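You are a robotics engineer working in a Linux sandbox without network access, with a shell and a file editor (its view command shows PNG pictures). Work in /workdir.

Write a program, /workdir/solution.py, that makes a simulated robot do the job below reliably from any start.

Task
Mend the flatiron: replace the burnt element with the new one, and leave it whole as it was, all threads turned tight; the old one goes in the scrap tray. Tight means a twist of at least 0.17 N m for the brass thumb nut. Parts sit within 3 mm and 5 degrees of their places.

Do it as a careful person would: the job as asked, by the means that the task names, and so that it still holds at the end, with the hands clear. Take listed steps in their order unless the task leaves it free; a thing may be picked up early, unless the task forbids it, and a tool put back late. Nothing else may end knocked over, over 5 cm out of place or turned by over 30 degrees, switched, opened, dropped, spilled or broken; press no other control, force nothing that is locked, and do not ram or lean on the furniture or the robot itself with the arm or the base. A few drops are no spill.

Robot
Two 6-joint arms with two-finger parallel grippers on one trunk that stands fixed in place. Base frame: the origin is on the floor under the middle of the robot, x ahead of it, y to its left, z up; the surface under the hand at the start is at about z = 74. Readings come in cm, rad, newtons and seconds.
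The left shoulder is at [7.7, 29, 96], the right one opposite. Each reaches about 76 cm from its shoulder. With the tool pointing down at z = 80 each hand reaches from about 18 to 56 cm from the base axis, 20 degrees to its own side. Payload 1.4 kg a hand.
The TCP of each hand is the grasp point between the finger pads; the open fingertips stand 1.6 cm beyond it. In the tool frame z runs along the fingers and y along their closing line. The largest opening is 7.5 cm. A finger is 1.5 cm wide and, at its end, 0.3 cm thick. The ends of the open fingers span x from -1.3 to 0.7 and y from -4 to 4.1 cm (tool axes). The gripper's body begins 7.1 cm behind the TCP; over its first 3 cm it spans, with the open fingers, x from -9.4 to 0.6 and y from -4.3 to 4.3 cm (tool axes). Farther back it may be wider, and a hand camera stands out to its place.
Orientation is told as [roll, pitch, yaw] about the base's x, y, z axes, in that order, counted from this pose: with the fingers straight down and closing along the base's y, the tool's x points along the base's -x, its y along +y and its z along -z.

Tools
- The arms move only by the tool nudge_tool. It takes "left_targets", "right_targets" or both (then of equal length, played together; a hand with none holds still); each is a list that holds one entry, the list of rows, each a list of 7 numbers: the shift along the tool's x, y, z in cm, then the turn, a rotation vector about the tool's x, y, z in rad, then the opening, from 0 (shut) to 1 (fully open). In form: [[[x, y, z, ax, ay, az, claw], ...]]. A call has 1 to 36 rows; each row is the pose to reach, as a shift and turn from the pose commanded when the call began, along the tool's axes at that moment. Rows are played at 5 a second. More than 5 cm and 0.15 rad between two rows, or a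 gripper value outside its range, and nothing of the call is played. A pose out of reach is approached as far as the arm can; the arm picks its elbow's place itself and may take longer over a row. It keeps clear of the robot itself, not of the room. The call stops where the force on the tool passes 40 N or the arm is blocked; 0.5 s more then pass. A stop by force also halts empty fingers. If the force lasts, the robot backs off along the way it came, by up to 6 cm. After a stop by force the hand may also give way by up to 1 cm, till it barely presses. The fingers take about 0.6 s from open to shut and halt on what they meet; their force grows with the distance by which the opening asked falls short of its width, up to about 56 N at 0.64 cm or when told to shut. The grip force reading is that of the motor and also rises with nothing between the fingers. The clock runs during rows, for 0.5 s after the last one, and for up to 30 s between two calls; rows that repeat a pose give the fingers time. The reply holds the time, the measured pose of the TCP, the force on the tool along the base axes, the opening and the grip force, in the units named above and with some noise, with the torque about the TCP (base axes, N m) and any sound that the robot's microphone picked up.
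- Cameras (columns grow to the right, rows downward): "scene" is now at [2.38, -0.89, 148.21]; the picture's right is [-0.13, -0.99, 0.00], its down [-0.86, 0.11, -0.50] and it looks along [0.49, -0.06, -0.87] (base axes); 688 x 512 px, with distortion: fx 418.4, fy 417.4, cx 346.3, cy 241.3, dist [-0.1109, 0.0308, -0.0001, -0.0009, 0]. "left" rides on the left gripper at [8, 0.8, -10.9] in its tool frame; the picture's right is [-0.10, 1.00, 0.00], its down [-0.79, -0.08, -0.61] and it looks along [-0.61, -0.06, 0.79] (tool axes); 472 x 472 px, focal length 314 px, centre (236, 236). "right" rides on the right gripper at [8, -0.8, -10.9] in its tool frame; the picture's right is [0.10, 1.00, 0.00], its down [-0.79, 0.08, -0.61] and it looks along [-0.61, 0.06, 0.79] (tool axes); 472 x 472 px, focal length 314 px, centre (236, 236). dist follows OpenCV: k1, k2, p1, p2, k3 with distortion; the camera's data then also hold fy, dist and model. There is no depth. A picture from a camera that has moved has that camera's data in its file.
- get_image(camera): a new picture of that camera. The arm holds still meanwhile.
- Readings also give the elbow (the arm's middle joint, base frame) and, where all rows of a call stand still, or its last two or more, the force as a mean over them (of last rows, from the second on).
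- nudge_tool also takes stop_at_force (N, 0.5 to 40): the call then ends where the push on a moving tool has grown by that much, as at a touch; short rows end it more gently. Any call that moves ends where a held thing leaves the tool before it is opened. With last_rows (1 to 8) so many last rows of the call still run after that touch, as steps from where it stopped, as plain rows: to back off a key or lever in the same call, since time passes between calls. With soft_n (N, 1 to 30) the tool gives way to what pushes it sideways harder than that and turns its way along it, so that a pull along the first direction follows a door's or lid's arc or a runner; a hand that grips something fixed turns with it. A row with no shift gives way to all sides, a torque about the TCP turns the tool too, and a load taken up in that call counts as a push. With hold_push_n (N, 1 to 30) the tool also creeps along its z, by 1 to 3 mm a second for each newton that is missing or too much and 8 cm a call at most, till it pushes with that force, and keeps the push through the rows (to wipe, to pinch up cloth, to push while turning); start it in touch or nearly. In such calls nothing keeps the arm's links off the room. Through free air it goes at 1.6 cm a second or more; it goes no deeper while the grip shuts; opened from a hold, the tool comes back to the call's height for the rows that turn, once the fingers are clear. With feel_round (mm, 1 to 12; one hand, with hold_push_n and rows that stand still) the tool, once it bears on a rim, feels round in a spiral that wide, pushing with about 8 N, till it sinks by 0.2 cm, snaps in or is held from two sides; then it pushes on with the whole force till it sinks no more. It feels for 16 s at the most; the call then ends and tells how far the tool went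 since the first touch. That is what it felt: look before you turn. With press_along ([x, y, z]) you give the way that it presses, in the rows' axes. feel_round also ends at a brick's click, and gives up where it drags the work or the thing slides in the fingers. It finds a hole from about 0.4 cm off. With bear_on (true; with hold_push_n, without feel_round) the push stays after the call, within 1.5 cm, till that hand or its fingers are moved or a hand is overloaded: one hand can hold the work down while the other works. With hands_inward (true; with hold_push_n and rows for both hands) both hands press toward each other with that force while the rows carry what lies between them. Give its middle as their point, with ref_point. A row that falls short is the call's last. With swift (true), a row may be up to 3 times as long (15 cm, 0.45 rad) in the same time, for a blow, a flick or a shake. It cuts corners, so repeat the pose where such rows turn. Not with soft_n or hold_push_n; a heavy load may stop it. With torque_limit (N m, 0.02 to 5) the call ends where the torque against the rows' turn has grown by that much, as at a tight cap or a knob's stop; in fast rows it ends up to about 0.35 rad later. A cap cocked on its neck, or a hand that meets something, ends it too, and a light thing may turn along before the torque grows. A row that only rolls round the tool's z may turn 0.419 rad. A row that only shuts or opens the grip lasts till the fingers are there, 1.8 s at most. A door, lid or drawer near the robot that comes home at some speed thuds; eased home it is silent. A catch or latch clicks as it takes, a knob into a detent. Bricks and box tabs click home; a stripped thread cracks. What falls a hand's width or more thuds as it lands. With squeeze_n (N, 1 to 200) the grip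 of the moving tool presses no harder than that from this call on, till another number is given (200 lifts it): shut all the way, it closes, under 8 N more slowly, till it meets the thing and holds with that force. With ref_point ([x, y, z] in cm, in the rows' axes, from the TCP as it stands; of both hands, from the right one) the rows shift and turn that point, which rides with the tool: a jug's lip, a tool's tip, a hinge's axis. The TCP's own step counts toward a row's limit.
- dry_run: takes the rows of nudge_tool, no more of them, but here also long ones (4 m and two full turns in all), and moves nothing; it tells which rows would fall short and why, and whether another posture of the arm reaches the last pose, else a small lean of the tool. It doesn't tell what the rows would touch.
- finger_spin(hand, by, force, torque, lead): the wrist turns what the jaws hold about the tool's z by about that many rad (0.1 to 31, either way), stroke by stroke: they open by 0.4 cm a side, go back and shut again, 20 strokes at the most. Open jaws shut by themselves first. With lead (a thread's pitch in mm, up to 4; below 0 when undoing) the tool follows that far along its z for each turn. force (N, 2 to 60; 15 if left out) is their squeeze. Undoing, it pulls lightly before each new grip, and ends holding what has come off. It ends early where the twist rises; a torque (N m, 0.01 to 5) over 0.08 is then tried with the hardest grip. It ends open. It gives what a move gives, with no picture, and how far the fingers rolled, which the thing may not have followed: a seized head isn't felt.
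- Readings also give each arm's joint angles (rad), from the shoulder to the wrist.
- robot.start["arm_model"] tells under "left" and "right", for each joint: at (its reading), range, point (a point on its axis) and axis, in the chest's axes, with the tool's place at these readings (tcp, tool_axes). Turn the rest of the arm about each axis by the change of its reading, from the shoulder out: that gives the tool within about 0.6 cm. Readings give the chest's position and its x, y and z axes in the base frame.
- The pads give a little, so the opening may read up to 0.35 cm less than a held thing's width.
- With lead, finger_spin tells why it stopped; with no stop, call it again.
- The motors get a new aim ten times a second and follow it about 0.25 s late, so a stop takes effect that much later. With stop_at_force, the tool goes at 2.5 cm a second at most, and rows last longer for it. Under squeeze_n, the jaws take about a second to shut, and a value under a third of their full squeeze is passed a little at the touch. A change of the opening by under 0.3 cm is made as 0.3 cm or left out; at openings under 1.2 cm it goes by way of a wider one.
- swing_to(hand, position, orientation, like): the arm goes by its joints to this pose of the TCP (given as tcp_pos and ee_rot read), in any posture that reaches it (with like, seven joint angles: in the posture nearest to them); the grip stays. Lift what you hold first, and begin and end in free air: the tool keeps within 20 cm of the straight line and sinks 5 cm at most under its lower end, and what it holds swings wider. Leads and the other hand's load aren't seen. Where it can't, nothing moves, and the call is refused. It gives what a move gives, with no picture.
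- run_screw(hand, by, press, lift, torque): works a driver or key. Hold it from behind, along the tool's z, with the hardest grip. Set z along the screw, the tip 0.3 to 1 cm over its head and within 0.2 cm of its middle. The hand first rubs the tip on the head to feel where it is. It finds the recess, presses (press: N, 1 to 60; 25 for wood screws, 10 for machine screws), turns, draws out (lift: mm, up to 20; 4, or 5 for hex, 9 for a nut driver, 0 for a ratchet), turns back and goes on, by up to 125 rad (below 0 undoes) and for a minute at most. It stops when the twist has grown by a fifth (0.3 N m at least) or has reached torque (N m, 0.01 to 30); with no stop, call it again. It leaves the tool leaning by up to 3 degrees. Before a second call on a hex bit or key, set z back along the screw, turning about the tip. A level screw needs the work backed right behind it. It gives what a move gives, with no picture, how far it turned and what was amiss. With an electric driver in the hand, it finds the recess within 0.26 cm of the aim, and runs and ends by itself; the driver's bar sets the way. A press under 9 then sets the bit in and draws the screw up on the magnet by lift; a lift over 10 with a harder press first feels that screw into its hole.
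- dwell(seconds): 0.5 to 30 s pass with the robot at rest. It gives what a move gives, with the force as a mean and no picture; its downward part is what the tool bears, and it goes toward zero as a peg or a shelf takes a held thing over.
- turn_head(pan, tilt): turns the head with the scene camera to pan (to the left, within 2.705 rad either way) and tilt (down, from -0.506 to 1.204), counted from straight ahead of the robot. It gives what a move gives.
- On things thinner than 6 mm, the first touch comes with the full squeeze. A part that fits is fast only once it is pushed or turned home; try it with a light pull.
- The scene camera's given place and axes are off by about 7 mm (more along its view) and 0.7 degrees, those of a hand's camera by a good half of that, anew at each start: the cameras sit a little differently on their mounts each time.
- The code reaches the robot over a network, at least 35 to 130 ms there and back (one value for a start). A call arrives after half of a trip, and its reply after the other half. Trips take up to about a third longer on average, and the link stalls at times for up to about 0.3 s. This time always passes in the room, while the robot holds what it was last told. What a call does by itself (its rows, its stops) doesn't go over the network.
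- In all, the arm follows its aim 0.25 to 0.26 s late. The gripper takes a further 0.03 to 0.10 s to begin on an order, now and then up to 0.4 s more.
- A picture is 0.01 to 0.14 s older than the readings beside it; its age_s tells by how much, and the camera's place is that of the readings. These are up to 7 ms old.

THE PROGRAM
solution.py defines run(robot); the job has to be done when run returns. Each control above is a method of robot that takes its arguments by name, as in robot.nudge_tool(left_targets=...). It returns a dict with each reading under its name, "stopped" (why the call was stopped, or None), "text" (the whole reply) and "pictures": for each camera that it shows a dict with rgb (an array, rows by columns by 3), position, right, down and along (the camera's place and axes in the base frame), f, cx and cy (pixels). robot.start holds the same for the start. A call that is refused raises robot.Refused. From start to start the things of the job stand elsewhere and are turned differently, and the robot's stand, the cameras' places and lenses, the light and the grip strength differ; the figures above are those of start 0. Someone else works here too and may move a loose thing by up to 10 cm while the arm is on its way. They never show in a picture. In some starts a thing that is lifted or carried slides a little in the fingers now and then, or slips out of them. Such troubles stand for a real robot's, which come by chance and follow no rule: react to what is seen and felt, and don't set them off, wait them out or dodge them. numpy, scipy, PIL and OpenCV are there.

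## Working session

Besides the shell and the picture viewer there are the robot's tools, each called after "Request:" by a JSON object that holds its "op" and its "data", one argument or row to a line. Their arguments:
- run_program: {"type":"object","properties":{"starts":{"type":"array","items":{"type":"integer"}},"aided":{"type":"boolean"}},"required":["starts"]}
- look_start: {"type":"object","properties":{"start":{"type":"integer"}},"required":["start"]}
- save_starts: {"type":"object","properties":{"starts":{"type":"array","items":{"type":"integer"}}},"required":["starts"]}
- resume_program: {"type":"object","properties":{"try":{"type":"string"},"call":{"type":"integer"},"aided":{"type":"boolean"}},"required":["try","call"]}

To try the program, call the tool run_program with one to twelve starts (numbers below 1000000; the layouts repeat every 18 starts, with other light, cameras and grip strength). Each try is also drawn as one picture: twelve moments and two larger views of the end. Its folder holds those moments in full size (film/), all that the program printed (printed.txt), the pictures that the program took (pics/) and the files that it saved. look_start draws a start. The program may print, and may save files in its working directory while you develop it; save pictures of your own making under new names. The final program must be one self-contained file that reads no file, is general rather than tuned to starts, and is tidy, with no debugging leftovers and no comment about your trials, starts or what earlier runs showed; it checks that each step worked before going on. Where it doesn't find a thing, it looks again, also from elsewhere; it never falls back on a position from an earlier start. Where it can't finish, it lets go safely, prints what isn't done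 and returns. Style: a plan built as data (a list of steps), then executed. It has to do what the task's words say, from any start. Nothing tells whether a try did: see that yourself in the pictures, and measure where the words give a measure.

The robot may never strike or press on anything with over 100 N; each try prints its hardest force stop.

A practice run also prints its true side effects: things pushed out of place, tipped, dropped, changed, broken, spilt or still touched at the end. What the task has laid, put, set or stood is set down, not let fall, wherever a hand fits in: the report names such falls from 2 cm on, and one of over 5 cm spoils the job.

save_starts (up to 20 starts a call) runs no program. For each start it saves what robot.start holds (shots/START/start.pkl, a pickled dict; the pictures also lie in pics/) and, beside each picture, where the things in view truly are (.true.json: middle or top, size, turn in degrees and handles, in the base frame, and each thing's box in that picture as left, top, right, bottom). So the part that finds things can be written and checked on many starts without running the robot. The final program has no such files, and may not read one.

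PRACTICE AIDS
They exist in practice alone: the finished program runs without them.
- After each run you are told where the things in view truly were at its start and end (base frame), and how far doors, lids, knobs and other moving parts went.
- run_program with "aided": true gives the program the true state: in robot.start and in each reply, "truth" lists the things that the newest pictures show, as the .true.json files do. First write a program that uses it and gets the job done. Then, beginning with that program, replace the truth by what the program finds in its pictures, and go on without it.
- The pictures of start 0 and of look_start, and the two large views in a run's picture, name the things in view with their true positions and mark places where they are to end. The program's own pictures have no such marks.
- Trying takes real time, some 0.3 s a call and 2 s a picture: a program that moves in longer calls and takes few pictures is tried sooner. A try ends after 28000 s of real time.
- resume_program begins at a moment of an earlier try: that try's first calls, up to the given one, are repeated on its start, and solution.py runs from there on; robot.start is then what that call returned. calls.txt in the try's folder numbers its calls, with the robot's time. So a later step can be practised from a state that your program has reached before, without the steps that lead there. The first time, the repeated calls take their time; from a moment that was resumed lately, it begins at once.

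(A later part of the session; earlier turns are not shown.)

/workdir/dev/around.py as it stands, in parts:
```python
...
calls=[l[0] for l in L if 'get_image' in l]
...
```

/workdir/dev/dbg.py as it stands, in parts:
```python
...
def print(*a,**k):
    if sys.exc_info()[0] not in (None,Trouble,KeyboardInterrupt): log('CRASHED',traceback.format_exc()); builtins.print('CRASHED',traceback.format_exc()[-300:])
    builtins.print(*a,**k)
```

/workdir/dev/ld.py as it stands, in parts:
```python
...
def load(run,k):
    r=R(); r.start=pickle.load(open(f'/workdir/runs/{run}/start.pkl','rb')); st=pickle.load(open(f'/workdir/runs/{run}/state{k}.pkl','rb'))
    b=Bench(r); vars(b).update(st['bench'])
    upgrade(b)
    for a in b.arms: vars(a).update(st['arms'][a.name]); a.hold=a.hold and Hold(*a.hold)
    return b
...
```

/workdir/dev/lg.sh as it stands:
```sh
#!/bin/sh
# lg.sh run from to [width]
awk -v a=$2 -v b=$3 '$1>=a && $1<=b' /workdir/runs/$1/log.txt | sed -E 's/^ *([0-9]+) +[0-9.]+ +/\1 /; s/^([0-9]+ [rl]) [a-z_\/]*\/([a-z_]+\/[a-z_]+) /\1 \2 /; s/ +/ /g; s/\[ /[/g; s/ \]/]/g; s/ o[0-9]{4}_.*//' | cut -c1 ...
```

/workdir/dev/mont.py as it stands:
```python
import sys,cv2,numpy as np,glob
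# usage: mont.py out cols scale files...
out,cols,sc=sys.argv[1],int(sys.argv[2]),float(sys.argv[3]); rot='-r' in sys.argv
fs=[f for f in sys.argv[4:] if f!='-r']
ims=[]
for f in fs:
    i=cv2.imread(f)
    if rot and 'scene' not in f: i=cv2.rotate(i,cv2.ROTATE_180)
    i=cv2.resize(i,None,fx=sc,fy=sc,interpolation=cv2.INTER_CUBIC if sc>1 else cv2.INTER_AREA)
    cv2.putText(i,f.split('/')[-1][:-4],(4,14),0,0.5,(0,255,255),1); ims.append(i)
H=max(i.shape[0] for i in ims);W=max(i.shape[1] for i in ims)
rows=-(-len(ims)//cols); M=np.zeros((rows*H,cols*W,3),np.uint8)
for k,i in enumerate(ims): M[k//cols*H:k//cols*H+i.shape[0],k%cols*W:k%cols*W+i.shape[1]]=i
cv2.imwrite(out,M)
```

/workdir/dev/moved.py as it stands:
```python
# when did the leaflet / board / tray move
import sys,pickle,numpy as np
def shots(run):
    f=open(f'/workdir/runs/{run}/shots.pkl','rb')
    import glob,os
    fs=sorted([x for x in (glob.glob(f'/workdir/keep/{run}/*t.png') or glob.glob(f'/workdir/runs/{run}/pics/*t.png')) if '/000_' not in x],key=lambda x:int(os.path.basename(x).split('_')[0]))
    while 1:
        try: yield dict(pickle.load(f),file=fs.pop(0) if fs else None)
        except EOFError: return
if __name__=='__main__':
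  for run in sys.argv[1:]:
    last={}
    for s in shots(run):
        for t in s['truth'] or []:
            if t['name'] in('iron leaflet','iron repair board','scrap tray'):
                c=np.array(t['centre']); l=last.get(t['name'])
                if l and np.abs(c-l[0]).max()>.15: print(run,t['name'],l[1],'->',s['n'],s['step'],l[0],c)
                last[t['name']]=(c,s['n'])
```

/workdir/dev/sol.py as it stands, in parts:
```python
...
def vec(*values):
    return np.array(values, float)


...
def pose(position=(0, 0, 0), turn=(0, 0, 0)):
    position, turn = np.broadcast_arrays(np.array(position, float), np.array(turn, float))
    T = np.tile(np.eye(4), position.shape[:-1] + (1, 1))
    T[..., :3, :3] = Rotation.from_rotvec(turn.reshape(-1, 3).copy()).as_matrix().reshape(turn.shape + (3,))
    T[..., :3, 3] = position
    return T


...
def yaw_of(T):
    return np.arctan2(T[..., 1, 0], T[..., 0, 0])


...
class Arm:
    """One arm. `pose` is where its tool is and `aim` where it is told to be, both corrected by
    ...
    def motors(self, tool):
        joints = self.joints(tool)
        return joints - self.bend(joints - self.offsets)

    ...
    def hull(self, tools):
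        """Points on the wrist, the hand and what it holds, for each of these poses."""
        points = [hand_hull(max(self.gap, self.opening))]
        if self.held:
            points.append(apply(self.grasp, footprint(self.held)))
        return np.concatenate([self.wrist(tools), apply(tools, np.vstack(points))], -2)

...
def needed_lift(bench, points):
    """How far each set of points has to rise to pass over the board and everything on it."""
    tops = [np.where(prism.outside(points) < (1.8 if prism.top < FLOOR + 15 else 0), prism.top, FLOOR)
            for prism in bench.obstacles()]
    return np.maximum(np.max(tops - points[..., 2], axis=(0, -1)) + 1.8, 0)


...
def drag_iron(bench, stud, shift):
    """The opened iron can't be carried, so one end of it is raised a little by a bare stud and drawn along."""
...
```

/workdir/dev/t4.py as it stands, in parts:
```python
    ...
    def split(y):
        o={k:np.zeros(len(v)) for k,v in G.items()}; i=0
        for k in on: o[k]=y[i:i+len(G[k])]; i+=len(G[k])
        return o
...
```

```bash
cd /workdir && mkdir -p keep/037_158 && cp -r runs/037_start158/pics keep/037_158/ ; sh dev/lg.sh 037_start158 738 783 190; ls runs/037_start158 | head -50; sed -n '755,765p' runs/037_start158/calls.txt | cut -c1-300
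```

```text
738 r glide/steer 3 [25.51 -11.54 88.96 y-87.0 t[0.3 -5.7]] lag [-0.18 -0.13 -0.27][-0.3 0.2 0.1] F [-0.4, -0.4, -1.0] tw -0.02 g 5.02 0.0
739 r glide/steer 3 [25.65 -11.31 91.31 y-86.9 t[0.3 -5.6]] lag [-0.13 0.01 -0.14][-0.2 0.3 0.2] F [0.1, -1.2, -1.1] tw -0.03 g 5.02 0.1
740 r put_on/snapshot 1 [25.68 -11.33 91.31 y-86.9 t[0.4 -5.7]] lag [-0.1 -0.01 -0.14][-0.3 0.2 0.2] F [-0.3, -0.3, -1.1] tw 0.0 g 5.02 0.1
741 SEE soleplate True [26.10 -19.69 75.00 y-86.7 t[0.1 0.2]] d [-0.04 -0.05 0.01][-0. 0.2 0.1] score [0.53 0.52 0.46] share [0.86 0.86 0.34 0.86 0.88] view [0.61 0.61 0.64 0.61 0.61] 0.2s
741 T soleplate [24.9, -19.1, 80.9] -87.0 0 [74.9, 86.9]
741 SITS new element True [-0.08 -0.03 0.06][0.3 0.3 -0.1] 0.96 0.71
741 T soleplate [24.9, -19.1, 80.9] -87.0 0 [74.9, 86.9]
741 T new element [24.8, -19.0, 76.6] -87.0 0 [75.7, 77.6]
741 T burnt element [44.8, -3.0, 75.8] -171.0 0 [74.9, 76.8]
741 STEP 17 free the plate 1924
742 r travel/swing 25 [50.37 -2.45 84.28 y99.9 t[-0.8 9.6]] lag [-0.14 0.22 0.52][-0.1 -0.5 0.8] F [-2.2, -0.5, 0.0] tw 0.01 g 2.61 0.1
743 r glance/snapshot 1 [50.42 -2.50 84.31 y99.8 t[-0.8 9.6]] lag [-0.1 0.17 0.54][-0.1 -0.5 0.6] F [-0.4, 0.7, -0.1] tw 0.02 g 2.61 0.0
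744 SEE plate True [46.28 -2.99 75.22 y-170.8 t[-0.3 -0.1]] d [0.7 0.19 0.15][0. -0. 0.1] score [0.73 0.55 0.52] share [0.93 0.4 0.67 0.37 0.94] view [0.92 0.91 0.92 0.92 0.92] 0.2s
744 T soleplate [24.9, -19.1, 80.9] -87.0 0 [74.9, 86.9]
744 T pressure plate [43.6, -3.1, 76.0] -171.0 0 [75.2, 76.8]
745 r glide/steer 1 [50.71 -2.69 82.82 y98.7 t[-2.8 9.1]] lag [-0.67 -0.11 -0.56][-0.7 1.1 0.4] F [-1.2, -1.1, -1.5] tw -0.02 g 2.61 0.0
746 r glide/steer 1 [51.65 -2.27 84.08 y99.3 t[-0.5 10.1]] lag [-0.08 0.16 -0.07][-0.1 -0.1 0.3] F [2.5, 1.8, 0.7] tw 0.01 g 2.61 0.0
747 r glide/steer 1 [51.22 -2.50 84.03 y99.1 t[-0.8 10.]] lag [-0.2 0.07 -0.][0.1 -0.3 0.1] F [-1.4, -0.7, 0.0] tw 0.03 g 2.61 0.0
748 r glide/steer 3 [51.38 -2.46 82.61 y99.2 t[-0.5 10.1]] lag [-0.06 0.1 0.62][0.3 -0.7 0.1] F [-0.9, 0.4, 0.4] tw -0.04 g 2.61 0.1
749 r glide/steer 3 [51.37 -2.48 79.72 y99.0 t[-1.2 9.8]] lag [0.07 0.1 0.37][0.3 -0.5 -0.1] F [2.8, 0.5, 0.8] tw -0.02 g 2.61 0.0
750 r glide/steer 2 [51.17 -2.59 77.53 y99.1 t[-2.1 9.4]] lag [-0.01 -0.02 -0.03][-0. 0.3 -0.1] F [-2.0, 0.0, -1.0] tw 0.03 g 2.61 0.0
751 r glide/steer 1 [51.28 -2.52 77.80 y99.3 t[-1.1 9.9]] lag [0.05 -0.04 -0.03][0.2 -0.1 -0.1] F [2.5, 1.2, 0.7] tw 0.02 g 2.61 0.2
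752 r pry_apart/set_fingers 1 [51.29 -2.52 77.78 y99.3 t[-1.2 9.8]] lag [0.06 -0.04 -0.06][0.2 -0. -0.1] F [1.6, -0.3, 0.5] tw 0.01 g 3.99 0.0
753 r pry_apart/set_fingers 1 [51.29 -2.51 77.79 y99.2 t[-1.1 9.9]] lag [0.06 -0.03 -0.05][0.2 -0.1 -0.1] F [-0.2, -0.3, 0.0] tw 0.01 g 4.49 0.2
754 r pry_apart/set_fingers 1 [51.25 -2.56 77.79 y99.1 t[-1.3 9.7]] lag [0.01 -0.07 -0.05][0.1 0.2 -0.2] F [-1.5, -0.7, 0.2] tw -0.01 g 5.02 0.0
755 r pry_apart/set_fingers 1 [51.25 -2.54 77.82 y99.1 t[-1.3 9.8]] lag [0.02 -0.06 -0.01][0.1 0.2 -0.3] F [-1.4, -0.4, 0.2] tw -0.03 g 5.51 0.0
756 r pry_apart/set_fingers 1 [51.17 -2.58 77.74 y99.0 t[-1.2 9.8]] lag [-0.06 -0.1 -0.1][0.1 0.1 -0.3] F [0.6, -0.7, 0.6] tw -0.02 g 6.01 0.2
757 r pry_apart/set_fingers 1 [51.29 -2.53 77.86 y99.0 t[-1.2 9.8]] lag [0.06 -0.05 0.02][0.1 0.1 -0.3] F [-0.9, 0.0, -0.2] tw 0.0 g 5.02 0.1
758 r glide/steer 3 [51.08 -2.59 79.31 y99.0 t[-1.6 9.7]] lag [-0.14 -0.11 -0.54][0. 0.4 -0.2] F [2.3, 1.1, 0.1] tw 0.03 g 5.02 0.1
759 r glide/steer 3 [51.36 -2.48 82.15 y99.1 t[-1. 9.8]] lag [-0.05 -0.06 -0.29][0.1 0.2 -0.2] F [3.6, 1.4, -0.3] tw -0.01 g 5.02 0.1
760 r glide/steer 2 [51.44 -2.42 84.38 y99.2 t[-0.6 10.]] lag [0.13 0.05 0.17][0.3 -0.4 -0.2] F [2.2, 1.6, 0.8] tw -0.04 g 5.02 0.0
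760 STEP 18 shove 15 1960
760 SHOVE [26.10 -19.69 75.00 y-86.7 t[0.1 0.2]] -> [22.06 -24.22 75.00 y-84.9 t[0.1 0.2]] -2.0
760 T soleplate [24.9, -19.1, 80.9] -87.0 0 [74.9, 86.9]
760 SLIDE [26.10 -19.69 75.00 y-86.7 t[0.1 0.2]] 3.7 [-3.92 -4.52 -0.]
760 T soleplate [24.9, -19.1, 80.9] -87.0 0 [74.9, 86.9]
761 TEXT ['stops so far: 1', 'stopped in row 10 (right hand): the arm was blocked (hand on something outside); the commanded pose is now the measured one']
761 TROUBLE the right arm was stopped: stopped in row 10 (right hand): the arm was blocked (hand on something outside); the commanded pose is now the measured one
761 r travel/swing 10 [26.39 -23.13 91.13 y93.3 t[0.7 0.8]] lag [0. 0. 0.][0. 0. 0.] F [-1.0, -0.1, -0.9] tw 0.02 g 2.61 0.1
761 SLID [26.10 -19.69 75.00 y-86.7 t[0.1 0.2]]
761 T soleplate [22.7, -21.3, 80.9] -103.0 0 [74.9, 86.9]
761 RECOVER
761 T soleplate [22.7, -21.3, 80.9] -103.0 0 [74.9, 86.9]
761 T new element [22.6, -21.2, 76.6] -103.0 0 [75.7, 77.6]
761 T pressure plate [42.1, -3.2, 76.0] -173.0 0 [75.2, 76.8]
761 T thermostat [44.2, -2.9, 78.1] -173.0 0 [76.0, 80.3]
761 T chrome cover [36.3, -19.6, 77.2] -85.0 0 [74.9, 79.5]
761 T red heat knob [49.6, -17.0, 75.5] -108.0 0 [74.9, 76.2]
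761 T black iron handle [34.6, 1.5, 77.5] -142.0 0 [74.9, 80.1]
761 T brass thumb nut [45.6, -21.4, 75.7] -6.0 0 [74.9, 76.5]
761 T brass thumb nut [45.1, -12.6, 75.7] 22.0 0 [74.9, 76.5]
761 T burnt element [45.8, -2.9, 75.8] -170.0 0 [74.9, 76.8]
761 T scrap None -138.0 None None
761 T iron repair board [42.7, -10.4, 74.8] -138.0 0 [74.0, 75.7]
762 TEXT ['stops so far: 1']
762 r travel/swing 10 [27.44 -41.97 100.83 y151.3 t[9.3 -4.9]] lag [0.44 0.03 0.71][-0.2 -0.8 0.] F [0.5, 0.5, -0.1] tw -0.04 g 2.61 0.0
763 TEXT ['stops so far: 1']
764 TEXT ['stops so far: 1']
764 STEP 19 put on the plate 1971
765 TEXT ['stops so far: 1']
765 r travel/swing 8 [26.04 -19.04 91.19 y-176.8 t[-11.8 -1.2]] lag [-0.3 -0.42 -0.01][-0.3 0.4 0.] F [0.5, -1.5, -0.4] tw 0.02 g 2.61 0.0
766 TEXT ['stops so far: 1']
766 r glance/snapshot 1 [26.05 -19.04 91.19 y-176.8 t[-11.8 -1.2]] lag [-0.28 -0.42 -0.01][-0.3 0.4 0.1] F [-0.5, -1.1, -0.2] tw 0.0 g 2.61 0.0
767 SEE soleplate False [23.90 -21.17 75.00 y-100.4 t[-0. 0.1]] d [-2.2 -1.48 0.01][0.1 -0.1 -13.7] score [0.49 0.49 0.47] share [0.25 0.26 0.16 0.15 0.5] view [0.99 0.99 0.99 0.96 0.99] 0.2
767 T soleplate [22.7, -21.3, 80.9] -103.0 0 [74.9, 86.9]
768 TEXT ['stops so far: 1']
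768 r travel/swing 4 [27.61 -20.15 93.34 y170.3 t[-6.6 4.2]] lag [-0.06 0.08 -0.11][-0.1 -0.1 0.5] F [1.9, -0.3, 0.2] tw 0.05 g 2.61 0.1
769 TEXT ['stops so far: 1']
769 r views/snapshot 1 [27.64 -20.20 93.31 y170.2 t[-6.7 4.3]] lag [-0.03 0.03 -0.14][-0.1 -0. 0.4] F [0.7, -0.1, 0.0] tw 0.06 g 2.61 0.0
771 TEXT ['stops so far: 1']
771 r travel/swing 5 [27.93 -11.89 93.08 y144.7 t[-2.5 5.6]] lag [-0.21 -0.38 -0.09][0.1 0.3 -0.1] F [-0.9, 0.6, -0.5] tw 0.03 g 2.61 0.1
772 TEXT ['stops so far: 1']
772 r views/snapshot 1 [27.93 -11.89 93.08 y144.7 t[-2.5 5.6]] lag [-0.21 -0.38 -0.09][0.1 0.3 -0.1] F [-0.7, -0.8, 0.1] tw 0.0 g 2.61 0.2
773 SEE soleplate False [24.11 -21.64 74.38 y-99.8 t[0.2 -0.3]] d [-1.99 -1.95 -0.62][0.5 0.2 -13.] score [0.66 0.56 0.55] share [0.47 0.33 0.37 0.19 0.47] view [1. 1. 1. 1. 1.] 0.2s
773 T soleplate [22.7, -21.3, 80.9] -103.0 0 [74.9, 86.9]
774 TEXT ['stops so far: 1']
774 r travel/swing 10 [26.84 -41.92 100.02 y151.2 t[8.3 -4.9]] lag [-0.16 0.08 -0.09][-0.2 0.2 -0.2] F [0.0, -0.2, 0.3] tw 0.03 g 2.61 0.1
775 SEE soleplate True [21.91 -22.07 74.91 y-104.0 t[-0. 0.]] d [-4.18 -2.38 -0.09][0.2 -0.1 -17.3] score [0.74 0.66 0.58] share [0.78 0.77 0.79 0.33 0.78] view [1. 1. 1. 1. 1.] 2.3s
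775 T soleplate [22.7, -21.3, 80.9] -103.0 0 [74.9, 86.9]
776 TEXT ['stops so far: 1']
776 r travel/swing 10 [24.70 -24.91 92.90 y-152.7 t[-14.6 7.7]] lag [-0.27 -0.06 0.11][-0.2 0. -0.3] F [-1.0, -0.1, -0.1] tw 0.02 g 2.61 0.1
777 TEXT ['stops so far: 1']
777 r views/snapshot 1 [24.70 -24.90 92.85 y-152.7 t[-14.8 7.8]] lag [-0.28 -0.04 0.06][-0.2 0.2 -0.3] F [-0.8, -0.9, -0.8] tw -0.01 g 2.61 0.1
779 TEXT ['stops so far: 1']
779 r travel/swing 8 [27.71 -21.42 84.88 y169.1 t[-4.2 0.6]] lag [0.14 -0.05 0.31][0.4 -0.4 0.2] F [0.9, -0.1, 0.6] tw 0.01 g 2.61 0.1
780 TEXT ['stops so far: 1']
780 r views/snapshot 1 [27.71 -21.39 84.87 y169.1 t[-4.2 0.6]] lag [0.14 -0.02 0.3][0.4 -0.4 0.2] F [0.1, 0.4, 0.1] tw -0.04 g 2.61 0.0
781 SEE soleplate True [23.73 -21.77 74.91 y-102.5 t[0.3 0.2]] d [1.82 0.3 -0.][-0.2 0.3 1.4] score [0.66 0.57 0.56] share [0.92 0.54 0.35 0.28 0.82] view [0.92 0.92 0.95 0.96 0.96] 0.2s
781 T soleplate [22.7, -21.3, 80.9] -103.0 0 [74.9, 86.9]
781 TROUBLE the soleplate has been moved
781 RECOVER
781 T soleplate [22.7, -21.3, 80.9] -103.0 0 [74.9, 86.9]
781 T new element [22.6, -21.2, 76.6] -103.0 0 [75.7, 77.6]
781 T pressure plate [42.1, -3.2, 76.0] -173.0 0 [75.2, 76.8]
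781 T thermostat [44.2, -2.9, 78.1] -173.0 0 [76.0, 80.3]
781 T chrome cover [36.3, -19.6, 77.2] -85.0 0 [74.9, 79.5]
781 T red heat knob [49.6, -17.0, 75.5] -108.0 0 [74.9, 76.2]
781 T black iron handle [34.6, 1.5, 77.5] -142.0 0 [74.9, 80.1]
781 T brass thumb nut [45.6, -21.4, 75.7] -6.0 0 [74.9, 76.5]
781 T brass thumb nut [45.1, -12.6, 75.7] 22.0 0 [74.9, 76.5]
781 T burnt element [45.8, -2.9, 75.8] -170.0 0 [74.9, 76.8]
781 T scrap None -138.0 None None
781 T iron repair board [42.7, -10.4, 74.8] -138.0 0 [74.0, 75.7]
782 TEXT ['stops so far: 1']
782 r withdraw/travel 4 [27.42 -21.43 90.76 y169.1 t[-4.8 0.4]] lag [-0.15 -0.06 -0.17][0.2 0.1 0.2] F [-0.6, 0.6, -0.4] tw 0.0 g 2.61 0.0
783 TEXT ['stops so far: 1']
783 r travel/swing 9 [27.06 -41.84 99.82 y151.6 t[8.2 -4.6]] lag [0.06 0.16 -0.3][-0. 0.4 0.2] F [0.0, -0.1, 0.4] tw 0.0 g 2.61 0.0
calls.txt
film
film.png
log.txt
o0005_see_board.jpg
o0005_see_new_element.jpg
o0005_see_soleplate.jpg
o0005_see_tray.jpg
o0086_see_soleplate.jpg
o0088_see_board.jpg
o0088_see_new_element.jpg
o0088_see_soleplate.jpg
o0088_see_tray.jpg
o0099_see_soleplate.jpg
o0101_see_board.jpg
o0101_see_new_element.jpg
o0101_see_soleplate.jpg
o0101_see_tray.jpg
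o0107_see_new_element.jpg
o0110_see_soleplate.jpg
o0119_grasp_soleplate.jpg
o0121_grasp_soleplate.jpg
o0132_see_soleplate.jpg
o0138_see_soleplate.jpg
o0141_see_soleplate.jpg
o0208_grasp_front_nut.jpg
o0219_see_soleplate.jpg
o0237_see_soleplate.jpg
o0241_see_soleplate.jpg
o0247_see_soleplate.jpg
o0253_see_soleplate.jpg
o0271_see_soleplate.jpg
o0274_see_soleplate.jpg
o0342_grasp_rear_nut.jpg
o0353_see_soleplate.jpg
o0364_grasp_handle.jpg
o0366_grasp_handle.jpg
o0377_see_soleplate.jpg
o0390_grasp_knob.jpg
o0394_grasp_knob.jpg
o0405_see_soleplate.jpg
o0423_see_soleplate.jpg
o0425_see_soleplate.jpg
o0431_see_soleplate.jpg
o0434_see_soleplate.jpg
o0451_see_soleplate.jpg
o0455_see_soleplate.jpg
o0461_see_soleplate.jpg
o0463_see_soleplate.jpg
o0472_see_soleplate.jpg
755 998.5 s nudge_tool
756 999.5 s nudge_tool
757 1000.5 s nudge_tool
758 1001.6 s nudge_tool
759 1002.8 s nudge_tool
760 1003.8 s nudge_tool
761 1007.4 s nudge_tool
762 1010.1 s nudge_tool
763 1010.9 s swing_to
764 1011.7 s swing_to
765 1013.9 s nudge_tool
```

```bash
cd /workdir && cat dev/ld.py; cat dev/mk.py; grep -n "BULK" -A22 dev/src/25_parts.py | sed -n 1,80p
```

```text
# load a saved state into a Bench (offline)
import sys,pickle; sys.path.insert(0,'/workdir/dev')
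import sol; from sol import *
np.set_printoptions(precision=2,suppress=True,linewidth=200)
class R:
    class Refused(Exception): pass
def upgrade(b):
    if 'thermostat' not in b.seats: b.attach('thermostat','plate')
    return b
def load(run,k):
    r=R(); r.start=pickle.load(open(f'/workdir/runs/{run}/start.pkl','rb')); st=pickle.load(open(f'/workdir/runs/{run}/state{k}.pkl','rb'))
    b=Bench(r); vars(b).update(st['bench'])
    upgrade(b)
    for a in b.arms: vars(a).update(st['arms'][a.name]); a.hold=a.hold and Hold(*a.hold)
    return b
import glob,json
from moved import shots
def pic(run,s):
    f=[s['file']]
    d=dict(rgb=cv2.imread(f[0])[...,::-1],f=s['f'],cx=236,cy=236,position=[0,0,0],right=[1,0,0],down=[0,1,0],along=[0,0,1])
    class A: mount=inverse(s['tool'])@s['eye']; gap=s['gap']; pose=s['tool']
    P=Arm.develop(A,d); P.raw=d['rgb']; return P
def crop(P,items,size=400,pad=1.25,gamma=.7,label='',dots=True):
    pts=[]
    for shape,T in items:
        p=apply(T,contour(shape,point(inverse(T)@P.eye))[0]); pts.append(P.project(p[P.shows(p)]))
    a=np.vstack(pts); c=(a.min(0)+a.max(0))/2; s=size/((a.max(0)-a.min(0)).max()*pad)
    M=np.array([[-s,0,size/2+s*c[0]],[0,-s,size/2+s*c[1]]]); im=cv2.warpAffine((255*(P.raw/255)**gamma).astype(np.uint8)[...,::-1].copy(),M,(size,size),flags=cv2.INTER_CUBIC)
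    for q,col in zip(pts if dots else [],[(0,255,0),(255,0,255),(255,255,0)]):
        for u in q@M[:,:2].T+M[:,2]: cv2.circle(im,tuple((u*16).astype(int)),22,col,-1,cv2.LINE_AA,4)
    cv2.putText(im,str(label),(3,14),0,.5,(0,255,255)); return im
def sheet(ims,cols,f='/workdir/view/m.png'):
    ims=ims+[ims[0]*0]*(-len(ims)%cols); cv2.imwrite(f,np.vstack([np.hstack(ims[i:i+cols]) for i in range(0,len(ims),cols)]))
def bench_of(s):
    b=Bench.__new__(Bench); b.places,b.carrier,b.seats=dict(s['places']),dict(s['carrier']),dict(s['seats']); return upgrade(b)
# python dev/mk.py [stop=K] [fail=N] [resume=run:step]  -> solution.py with dev layer
import sys,os,pickle,base64
o=dict(a.split('=') for a in sys.argv[1:]); os.system('sh /workdir/dev/build.sh'); R=None
if 'resume' in o:
    run,k=o['resume'].split(':'); st=pickle.load(open(f'runs/{run}/state{k}.pkl','rb')); start=pickle.load(open(f'runs/{o.get("base",run)}/start.pkl','rb'))
    for c in start['pictures'].values(): c['rgb']=c['rgb'].shape
    R=base64.b64encode(pickle.dumps((st['k'] if 'k' in st else int(k),st,start))); print('resume call',st['n'])
open('solution.py','w').write(open('dev/sol.py').read()+f'\nSTOP={o.get("stop")}; MAXFAIL={o.get("fail",99)}; RESUME={R}\n'+open('dev/dbg.py').read()+(open(o['extra']).read() if 'extra' in o else ''))
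58:BULK = {
59-    "robot": [Prism(slab(-10, 0, 50, 90), 0, 90), Prism(slab(-12.5, 0, 50, 74), 90, 200)],
60-    "board": [Prism(slab(0, 27 + 0.58 * low, 42, 21), 0, high)
61-              for low, high in itertools.pairwise((0, 3, 7, 10, 14, 18, 27))],
62-    "sticks": [Prism(slab(-2.3, 0, 12, 10), 0, 0.8)],
63-    "tray": SHAPES["tray"],
64-    "soleplate": [Prism(ROUGH, 0, 4.6), Prism(slab(-1.2, 0, 13.6, 4), 4.6, 12.6)],
65-    "burnt element": [Prism(ROUGH * 0.92, 0, 2)],
66-    "new element": [Prism(ROUGH * 0.92, 0, 2)],
67-    "plate": [Prism(ROUGH * [1.02, 0.9], -0.3, 2), Prism(slab(SHAFT, 0, 4, 4), 2, 5.1)],
68-    "thermostat": [Prism(slab(0, 0, 3.5, 3.5), 0, 4.3)],
69-    "cover": [Prism(ROUGH, 0, 4.6)],
70-    "knob": [Prism(slab(0, 0, 4.5, 4.5), 0, 1.3)],
71-    "handle": [Prism(slab(-1.25, 0, 13.5, 4.5), 0, 5.2)],
72-    "front nut": [Prism(slab(0, 0, 3.5, 3.5), 0, 1.6)],
73-    "rear nut": [Prism(slab(0, 0, 3.5, 3.5), 0, 1.6)],
74-}
75-FLOOR, STICK_HEIGHT, TRAY_FLOOR = 74.9, 0.8, 0.35
76-
77-NUTS = ("front nut", "rear nut")
78-ROUND = ("knob", *NUTS)
79-SMALL = ("thermostat", *ROUND)
80-NARROW = ("handle", *SMALL)
```

```bash
cd /workdir && ls runs/037_start158/*.pkl | tr '\n' ' '; cat > dev/t64.py <<'E'
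from ld import *
b=load('037_start158',18); a=b.right
print(a.aim[:3,3],a.pose[:3,3],b.places['soleplate'][:3,3],a.held,a.opening,a.gap)
# replay with the same random state
import sol
rec=[]
def follow(self,aims,load=None,**k): rec.append(np.array(aims)); self.aim=aims[-1]; 
sol.Arm.follow=follow
class Stop(Exception): pass
def gl(*x): raise Stop
sol.glance=gl
r0=sol.route
def route(*x):
    w=r0(*x); print('way'); print(np.c_[w[::2,:3,3],np.degrees(yaw_of(w[::2])),needed_lift(b,a.hull(w[::2]))]); return w
sol.route=route
try: sol.drag_iron(b,3.7,vec(-3.92,-4.52,0))
except Stop: pass
for r in rec: print(np.c_[r[:,:3,3],np.degrees(yaw_of(r)),needed_lift(b,a.hull(r)),np.degrees(a.motors(r))])
print(np.degrees(a.offsets))
E
cd dev && python t64.py
```

```text
runs/037_start158/shots.pkl runs/037_start158/start.pkl runs/037_start158/state0.pkl runs/037_start158/state1.pkl runs/037_start158/state10.pkl runs/037_start158/state11.pkl runs/037_start158/state12.pkl runs/037_start158/state13.pkl runs/037_start158/state14.pkl runs/037_start158/state15.pkl runs/037_start158/state16.pkl runs/037_start158/state17.pkl runs/037_start158/state18.pkl runs/037_start158/state19.pkl runs/037_start158/state2.pkl runs/037_start158/state20.pkl runs/037_start158/state21.pkl runs/037_start158/state22.pkl runs/037_start158/state23.pkl runs/037_start158/state24.pkl runs/037_start158/state25.pkl runs/037_start158/state26.pkl runs/037_start158/state27.pkl runs/037_start158/state28.pkl runs/037_start158/state29.pkl runs/037_start158/state3.pkl runs/037_start158/state30.pkl runs/037_start158/state31.pkl runs/037_start158/state4.pkl runs/037_start158/state5.pkl runs/037_start158/state6.pkl runs/037_start158/state7.pkl runs/037_start158/state8.pkl runs/037_start158/state9.pkl runs/037_start158/stateR1.pkl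 runs/037_start158/stateR2.pkl runs/037_start158/stateR3.pkl runs/037_start158/stateR4.pkl runs/037_start158/stateR5.pkl runs/037_start158/stateR6.pkl runs/037_start158/stateR7.pkl runs/037_start158/stateR8.pkl runs/037_start158/stateR9.pkl [51.31 -2.47 84.21] [51.44 -2.42 84.38] [ 26.1  -19.69  75.  ] None 5.0 5.02
way
[[ 51.31  -2.47  84.21  99.29   0.  ]
 [ 50.06  -3.52  84.6   98.99   0.  ]
 [ 48.81  -4.56  84.99  98.69   0.  ]
 [ 47.56  -5.6   85.38  98.39   0.  ]
 [ 46.31  -6.65  85.77  98.08   0.  ]
 [ 45.06  -7.69  86.16  97.78   0.  ]
 [ 43.81  -8.73  86.55  97.48   0.  ]
 [ 42.56  -9.78  86.94  97.18   0.  ]
 [ 41.31 -10.82  87.33  96.88   0.  ]
 [ 40.06 -11.87  87.72  96.58   0.  ]
 [ 38.82 -12.91  88.11  96.28   0.  ]
 [ 37.57 -13.95  88.5   95.97   0.  ]
 [ 36.32 -15.    88.89  95.67   0.  ]
 [ 35.07 -16.04  89.28  95.37   0.  ]
 [ 33.82 -17.08  89.67  95.07   0.  ]
 [ 32.57 -18.13  91.    94.78   0.  ]
 [ 31.32 -19.17  91.2   94.48   0.  ]
 [ 30.07 -20.21  91.19  94.18   0.  ]
 [ 28.82 -21.26  91.23  93.88   0.  ]
 [ 27.57 -22.3   91.62  93.58   0.  ]
 [ 26.32 -23.35  92.01  93.28   0.  ]]
[[ 50.21  -3.39  84.56  99.03   0.    23.17  61.64  31.13  91.02  -8.87 107.51]
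 [ 47.32  -5.81  85.46  98.33   0.    22.27  49.58  51.37  83.25  -7.75 107.24]
 [ 44.43  -8.22  86.36  97.63   0.    21.21  40.22  65.47  78.9   -6.64 106.82]
 [ 41.54 -10.63  87.26  96.93   0.    19.97  31.87  76.82  76.33  -5.52 106.23]
 [ 38.65 -13.05  88.16  96.24   0.    18.5   23.96  86.43  75.03  -4.4  105.42]
 [ 35.76 -15.46  89.06  95.54   0.    16.72  16.24  94.73  74.85  -3.26 104.3 ]
 [ 33.25 -17.56  90.7   94.94   0.    14.84   8.93  99.69  77.53  -2.27 103.01]
 [ 30.36 -19.98  91.2   94.25   0.    12.18   1.47 106.54  78.47  -1.1  101.03]
 [ 27.42 -22.43  91.67  93.54   0.     8.74  -6.16 112.55  80.36   0.12  98.28]
 [ 26.32 -23.35  92.01  93.28   0.     7.19  -9.15 114.25  81.72   0.58  96.99]]
[ 0.22  1.2  -0.33 -6.67 -0.59 -2.87]
```

```bash
cd /workdir && cat runs/034_start158/printed.txt | cut -c1-200; cat dev/around.py; ls keep; ls keep/034*158* | head -5; ls runs/034_start158/pics | wc -l; grep -c . runs/034_start158/calls.txt
```

```text
Couldn't measure the things: the new element is not to be seen.
Couldn't put on the plate: the soleplate has been moved.
Couldn't put on the plate: the plate doesn't come to rest in its place.
Couldn't put on the plate: the plate doesn't come to rest in its place.
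Couldn't put on the plate: the plate doesn't come to rest in its place.
Couldn't put on the plate: the plate doesn't come to rest in its place.
Couldn't put on the plate: the plate has slipped.
Couldn't put on the plate: the soleplate is not to be seen.
Couldn't put on the plate: the soleplate is not to be seen.
Not done: put on the plate; put on the thermostat; put on the cover; put on the knob; put on the handle; tighten the front nut; tighten the rear nut; scrap the burnt element; put the iron back; inspec
# around.py RUN  -> lists recoveries ; around.py RUN from to -> montage of pictures of a clean run
import glob,sys,subprocess
run=sys.argv[1]; L=[l.split() for l in open(f'/workdir/runs/{run}/calls.txt')]
calls=[l[0] for l in L if 'get_image' in l]
pics=sorted([p for p in glob.glob(f'/workdir/runs/{run}/pics/*.png') if '/000_' not in p],key=lambda p:int(p.split('/')[-1].split('_')[0]))
if len(sys.argv)==2: print(run,[(l[0],l[1]) for l in L if 'swing_to' in l][2::2])
else:
    a,b=int(sys.argv[2]),int(sys.argv[3]); sel=[(c,p) for c,p in zip(calls,pics) if a<=int(c)<=b][:12]
    print([(c,p.split('/')[-1][:-4]) for c,p in sel]); subprocess.run(['python','/workdir/dev/mont.py','/workdir/view/m.png','4','0.6','-r']+[p for c,p in sel])
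031_start151
032_start146
033_start200
033_start201
033_start202
033_start203
033_start204
033_start205
033_start206
033_start207
033_start208
033_start209
034_start158
036_start158
036_start201
036_start207
036_start209
037_158
037_201
calls.txt
film
pics
272
779
```

```bash
cd /workdir && python dev/around.py 034_start158; python - <<'E'
L=[l.split() for l in open('/workdir/runs/034_start158/calls.txt')]
t=[float(l[1]) for l in L]
print(' '.join(f"{l[0]}:{l[3][0]}{t[i]-t[i-1]:.1f}" for i,l in enumerate(L) if 400<=i<=490))
E
python dev/around.py 034_start158 425 480
```

```text
034_start158 [('92', '134.2'), ('483', '674.0'), ('541', '763.7'), ('601', '854.6'), ('658', '943.2'), ('728', '1075.0'), ('751', '1105.2')]
401:n1.3 402:n1.2 403:n3.8 404:n0.8 405:g0.0 406:n2.2 407:n0.7 408:g0.1 409:n0.9 410:n1.2 411:n1.2 412:n1.3 413:n0.8 414:n1.0 415:n1.0 416:g0.0 417:n1.5 418:n2.4 419:n0.8 420:g0.0 421:n1.2 422:n0.8 423:n0.8 424:n0.7 425:n0.8 426:n1.4 427:g0.1 428:n1.2 429:n1.2 430:n1.1 431:n1.2 432:n1.2 433:n1.1 434:n1.0 435:n1.0 436:n1.0 437:n0.7 438:n1.0 439:n1.2 440:n1.2 441:n1.1 442:n1.2 443:n1.2 444:n1.1 445:n0.8 446:g0.1 447:n4.0 448:n0.8 449:g0.1 450:n1.0 451:n0.8 452:n1.2 453:n1.2 454:n1.2 455:n0.7 456:n0.8 457:n0.8 458:n0.9 459:n1.0 460:n0.8 461:n1.1 462:n1.1 463:n1.2 464:n1.2 465:n2.4 466:n0.8 467:g0.0 468:n1.5 469:n0.8 470:g0.0 471:n1.4 472:n0.8 473:g0.1 474:n2.2 475:g0.1 476:n6.3 477:n0.8 478:g0.0 479:n1.4 480:n0.8 481:g0.1 482:n3.8 483:s0.7 484:s0.8 485:n1.8 486:n0.8 487:g0.0 488:n2.8 489:n0.8 490:g0.1 491:n0.8
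[('427', '468_right'), ('446', '488_right'), ('449', '491_right'), ('467', '510_right'), ('470', '513_right'), ('473', '516_right'), ('475', '518_scene'), ('478', '521_right')]
```

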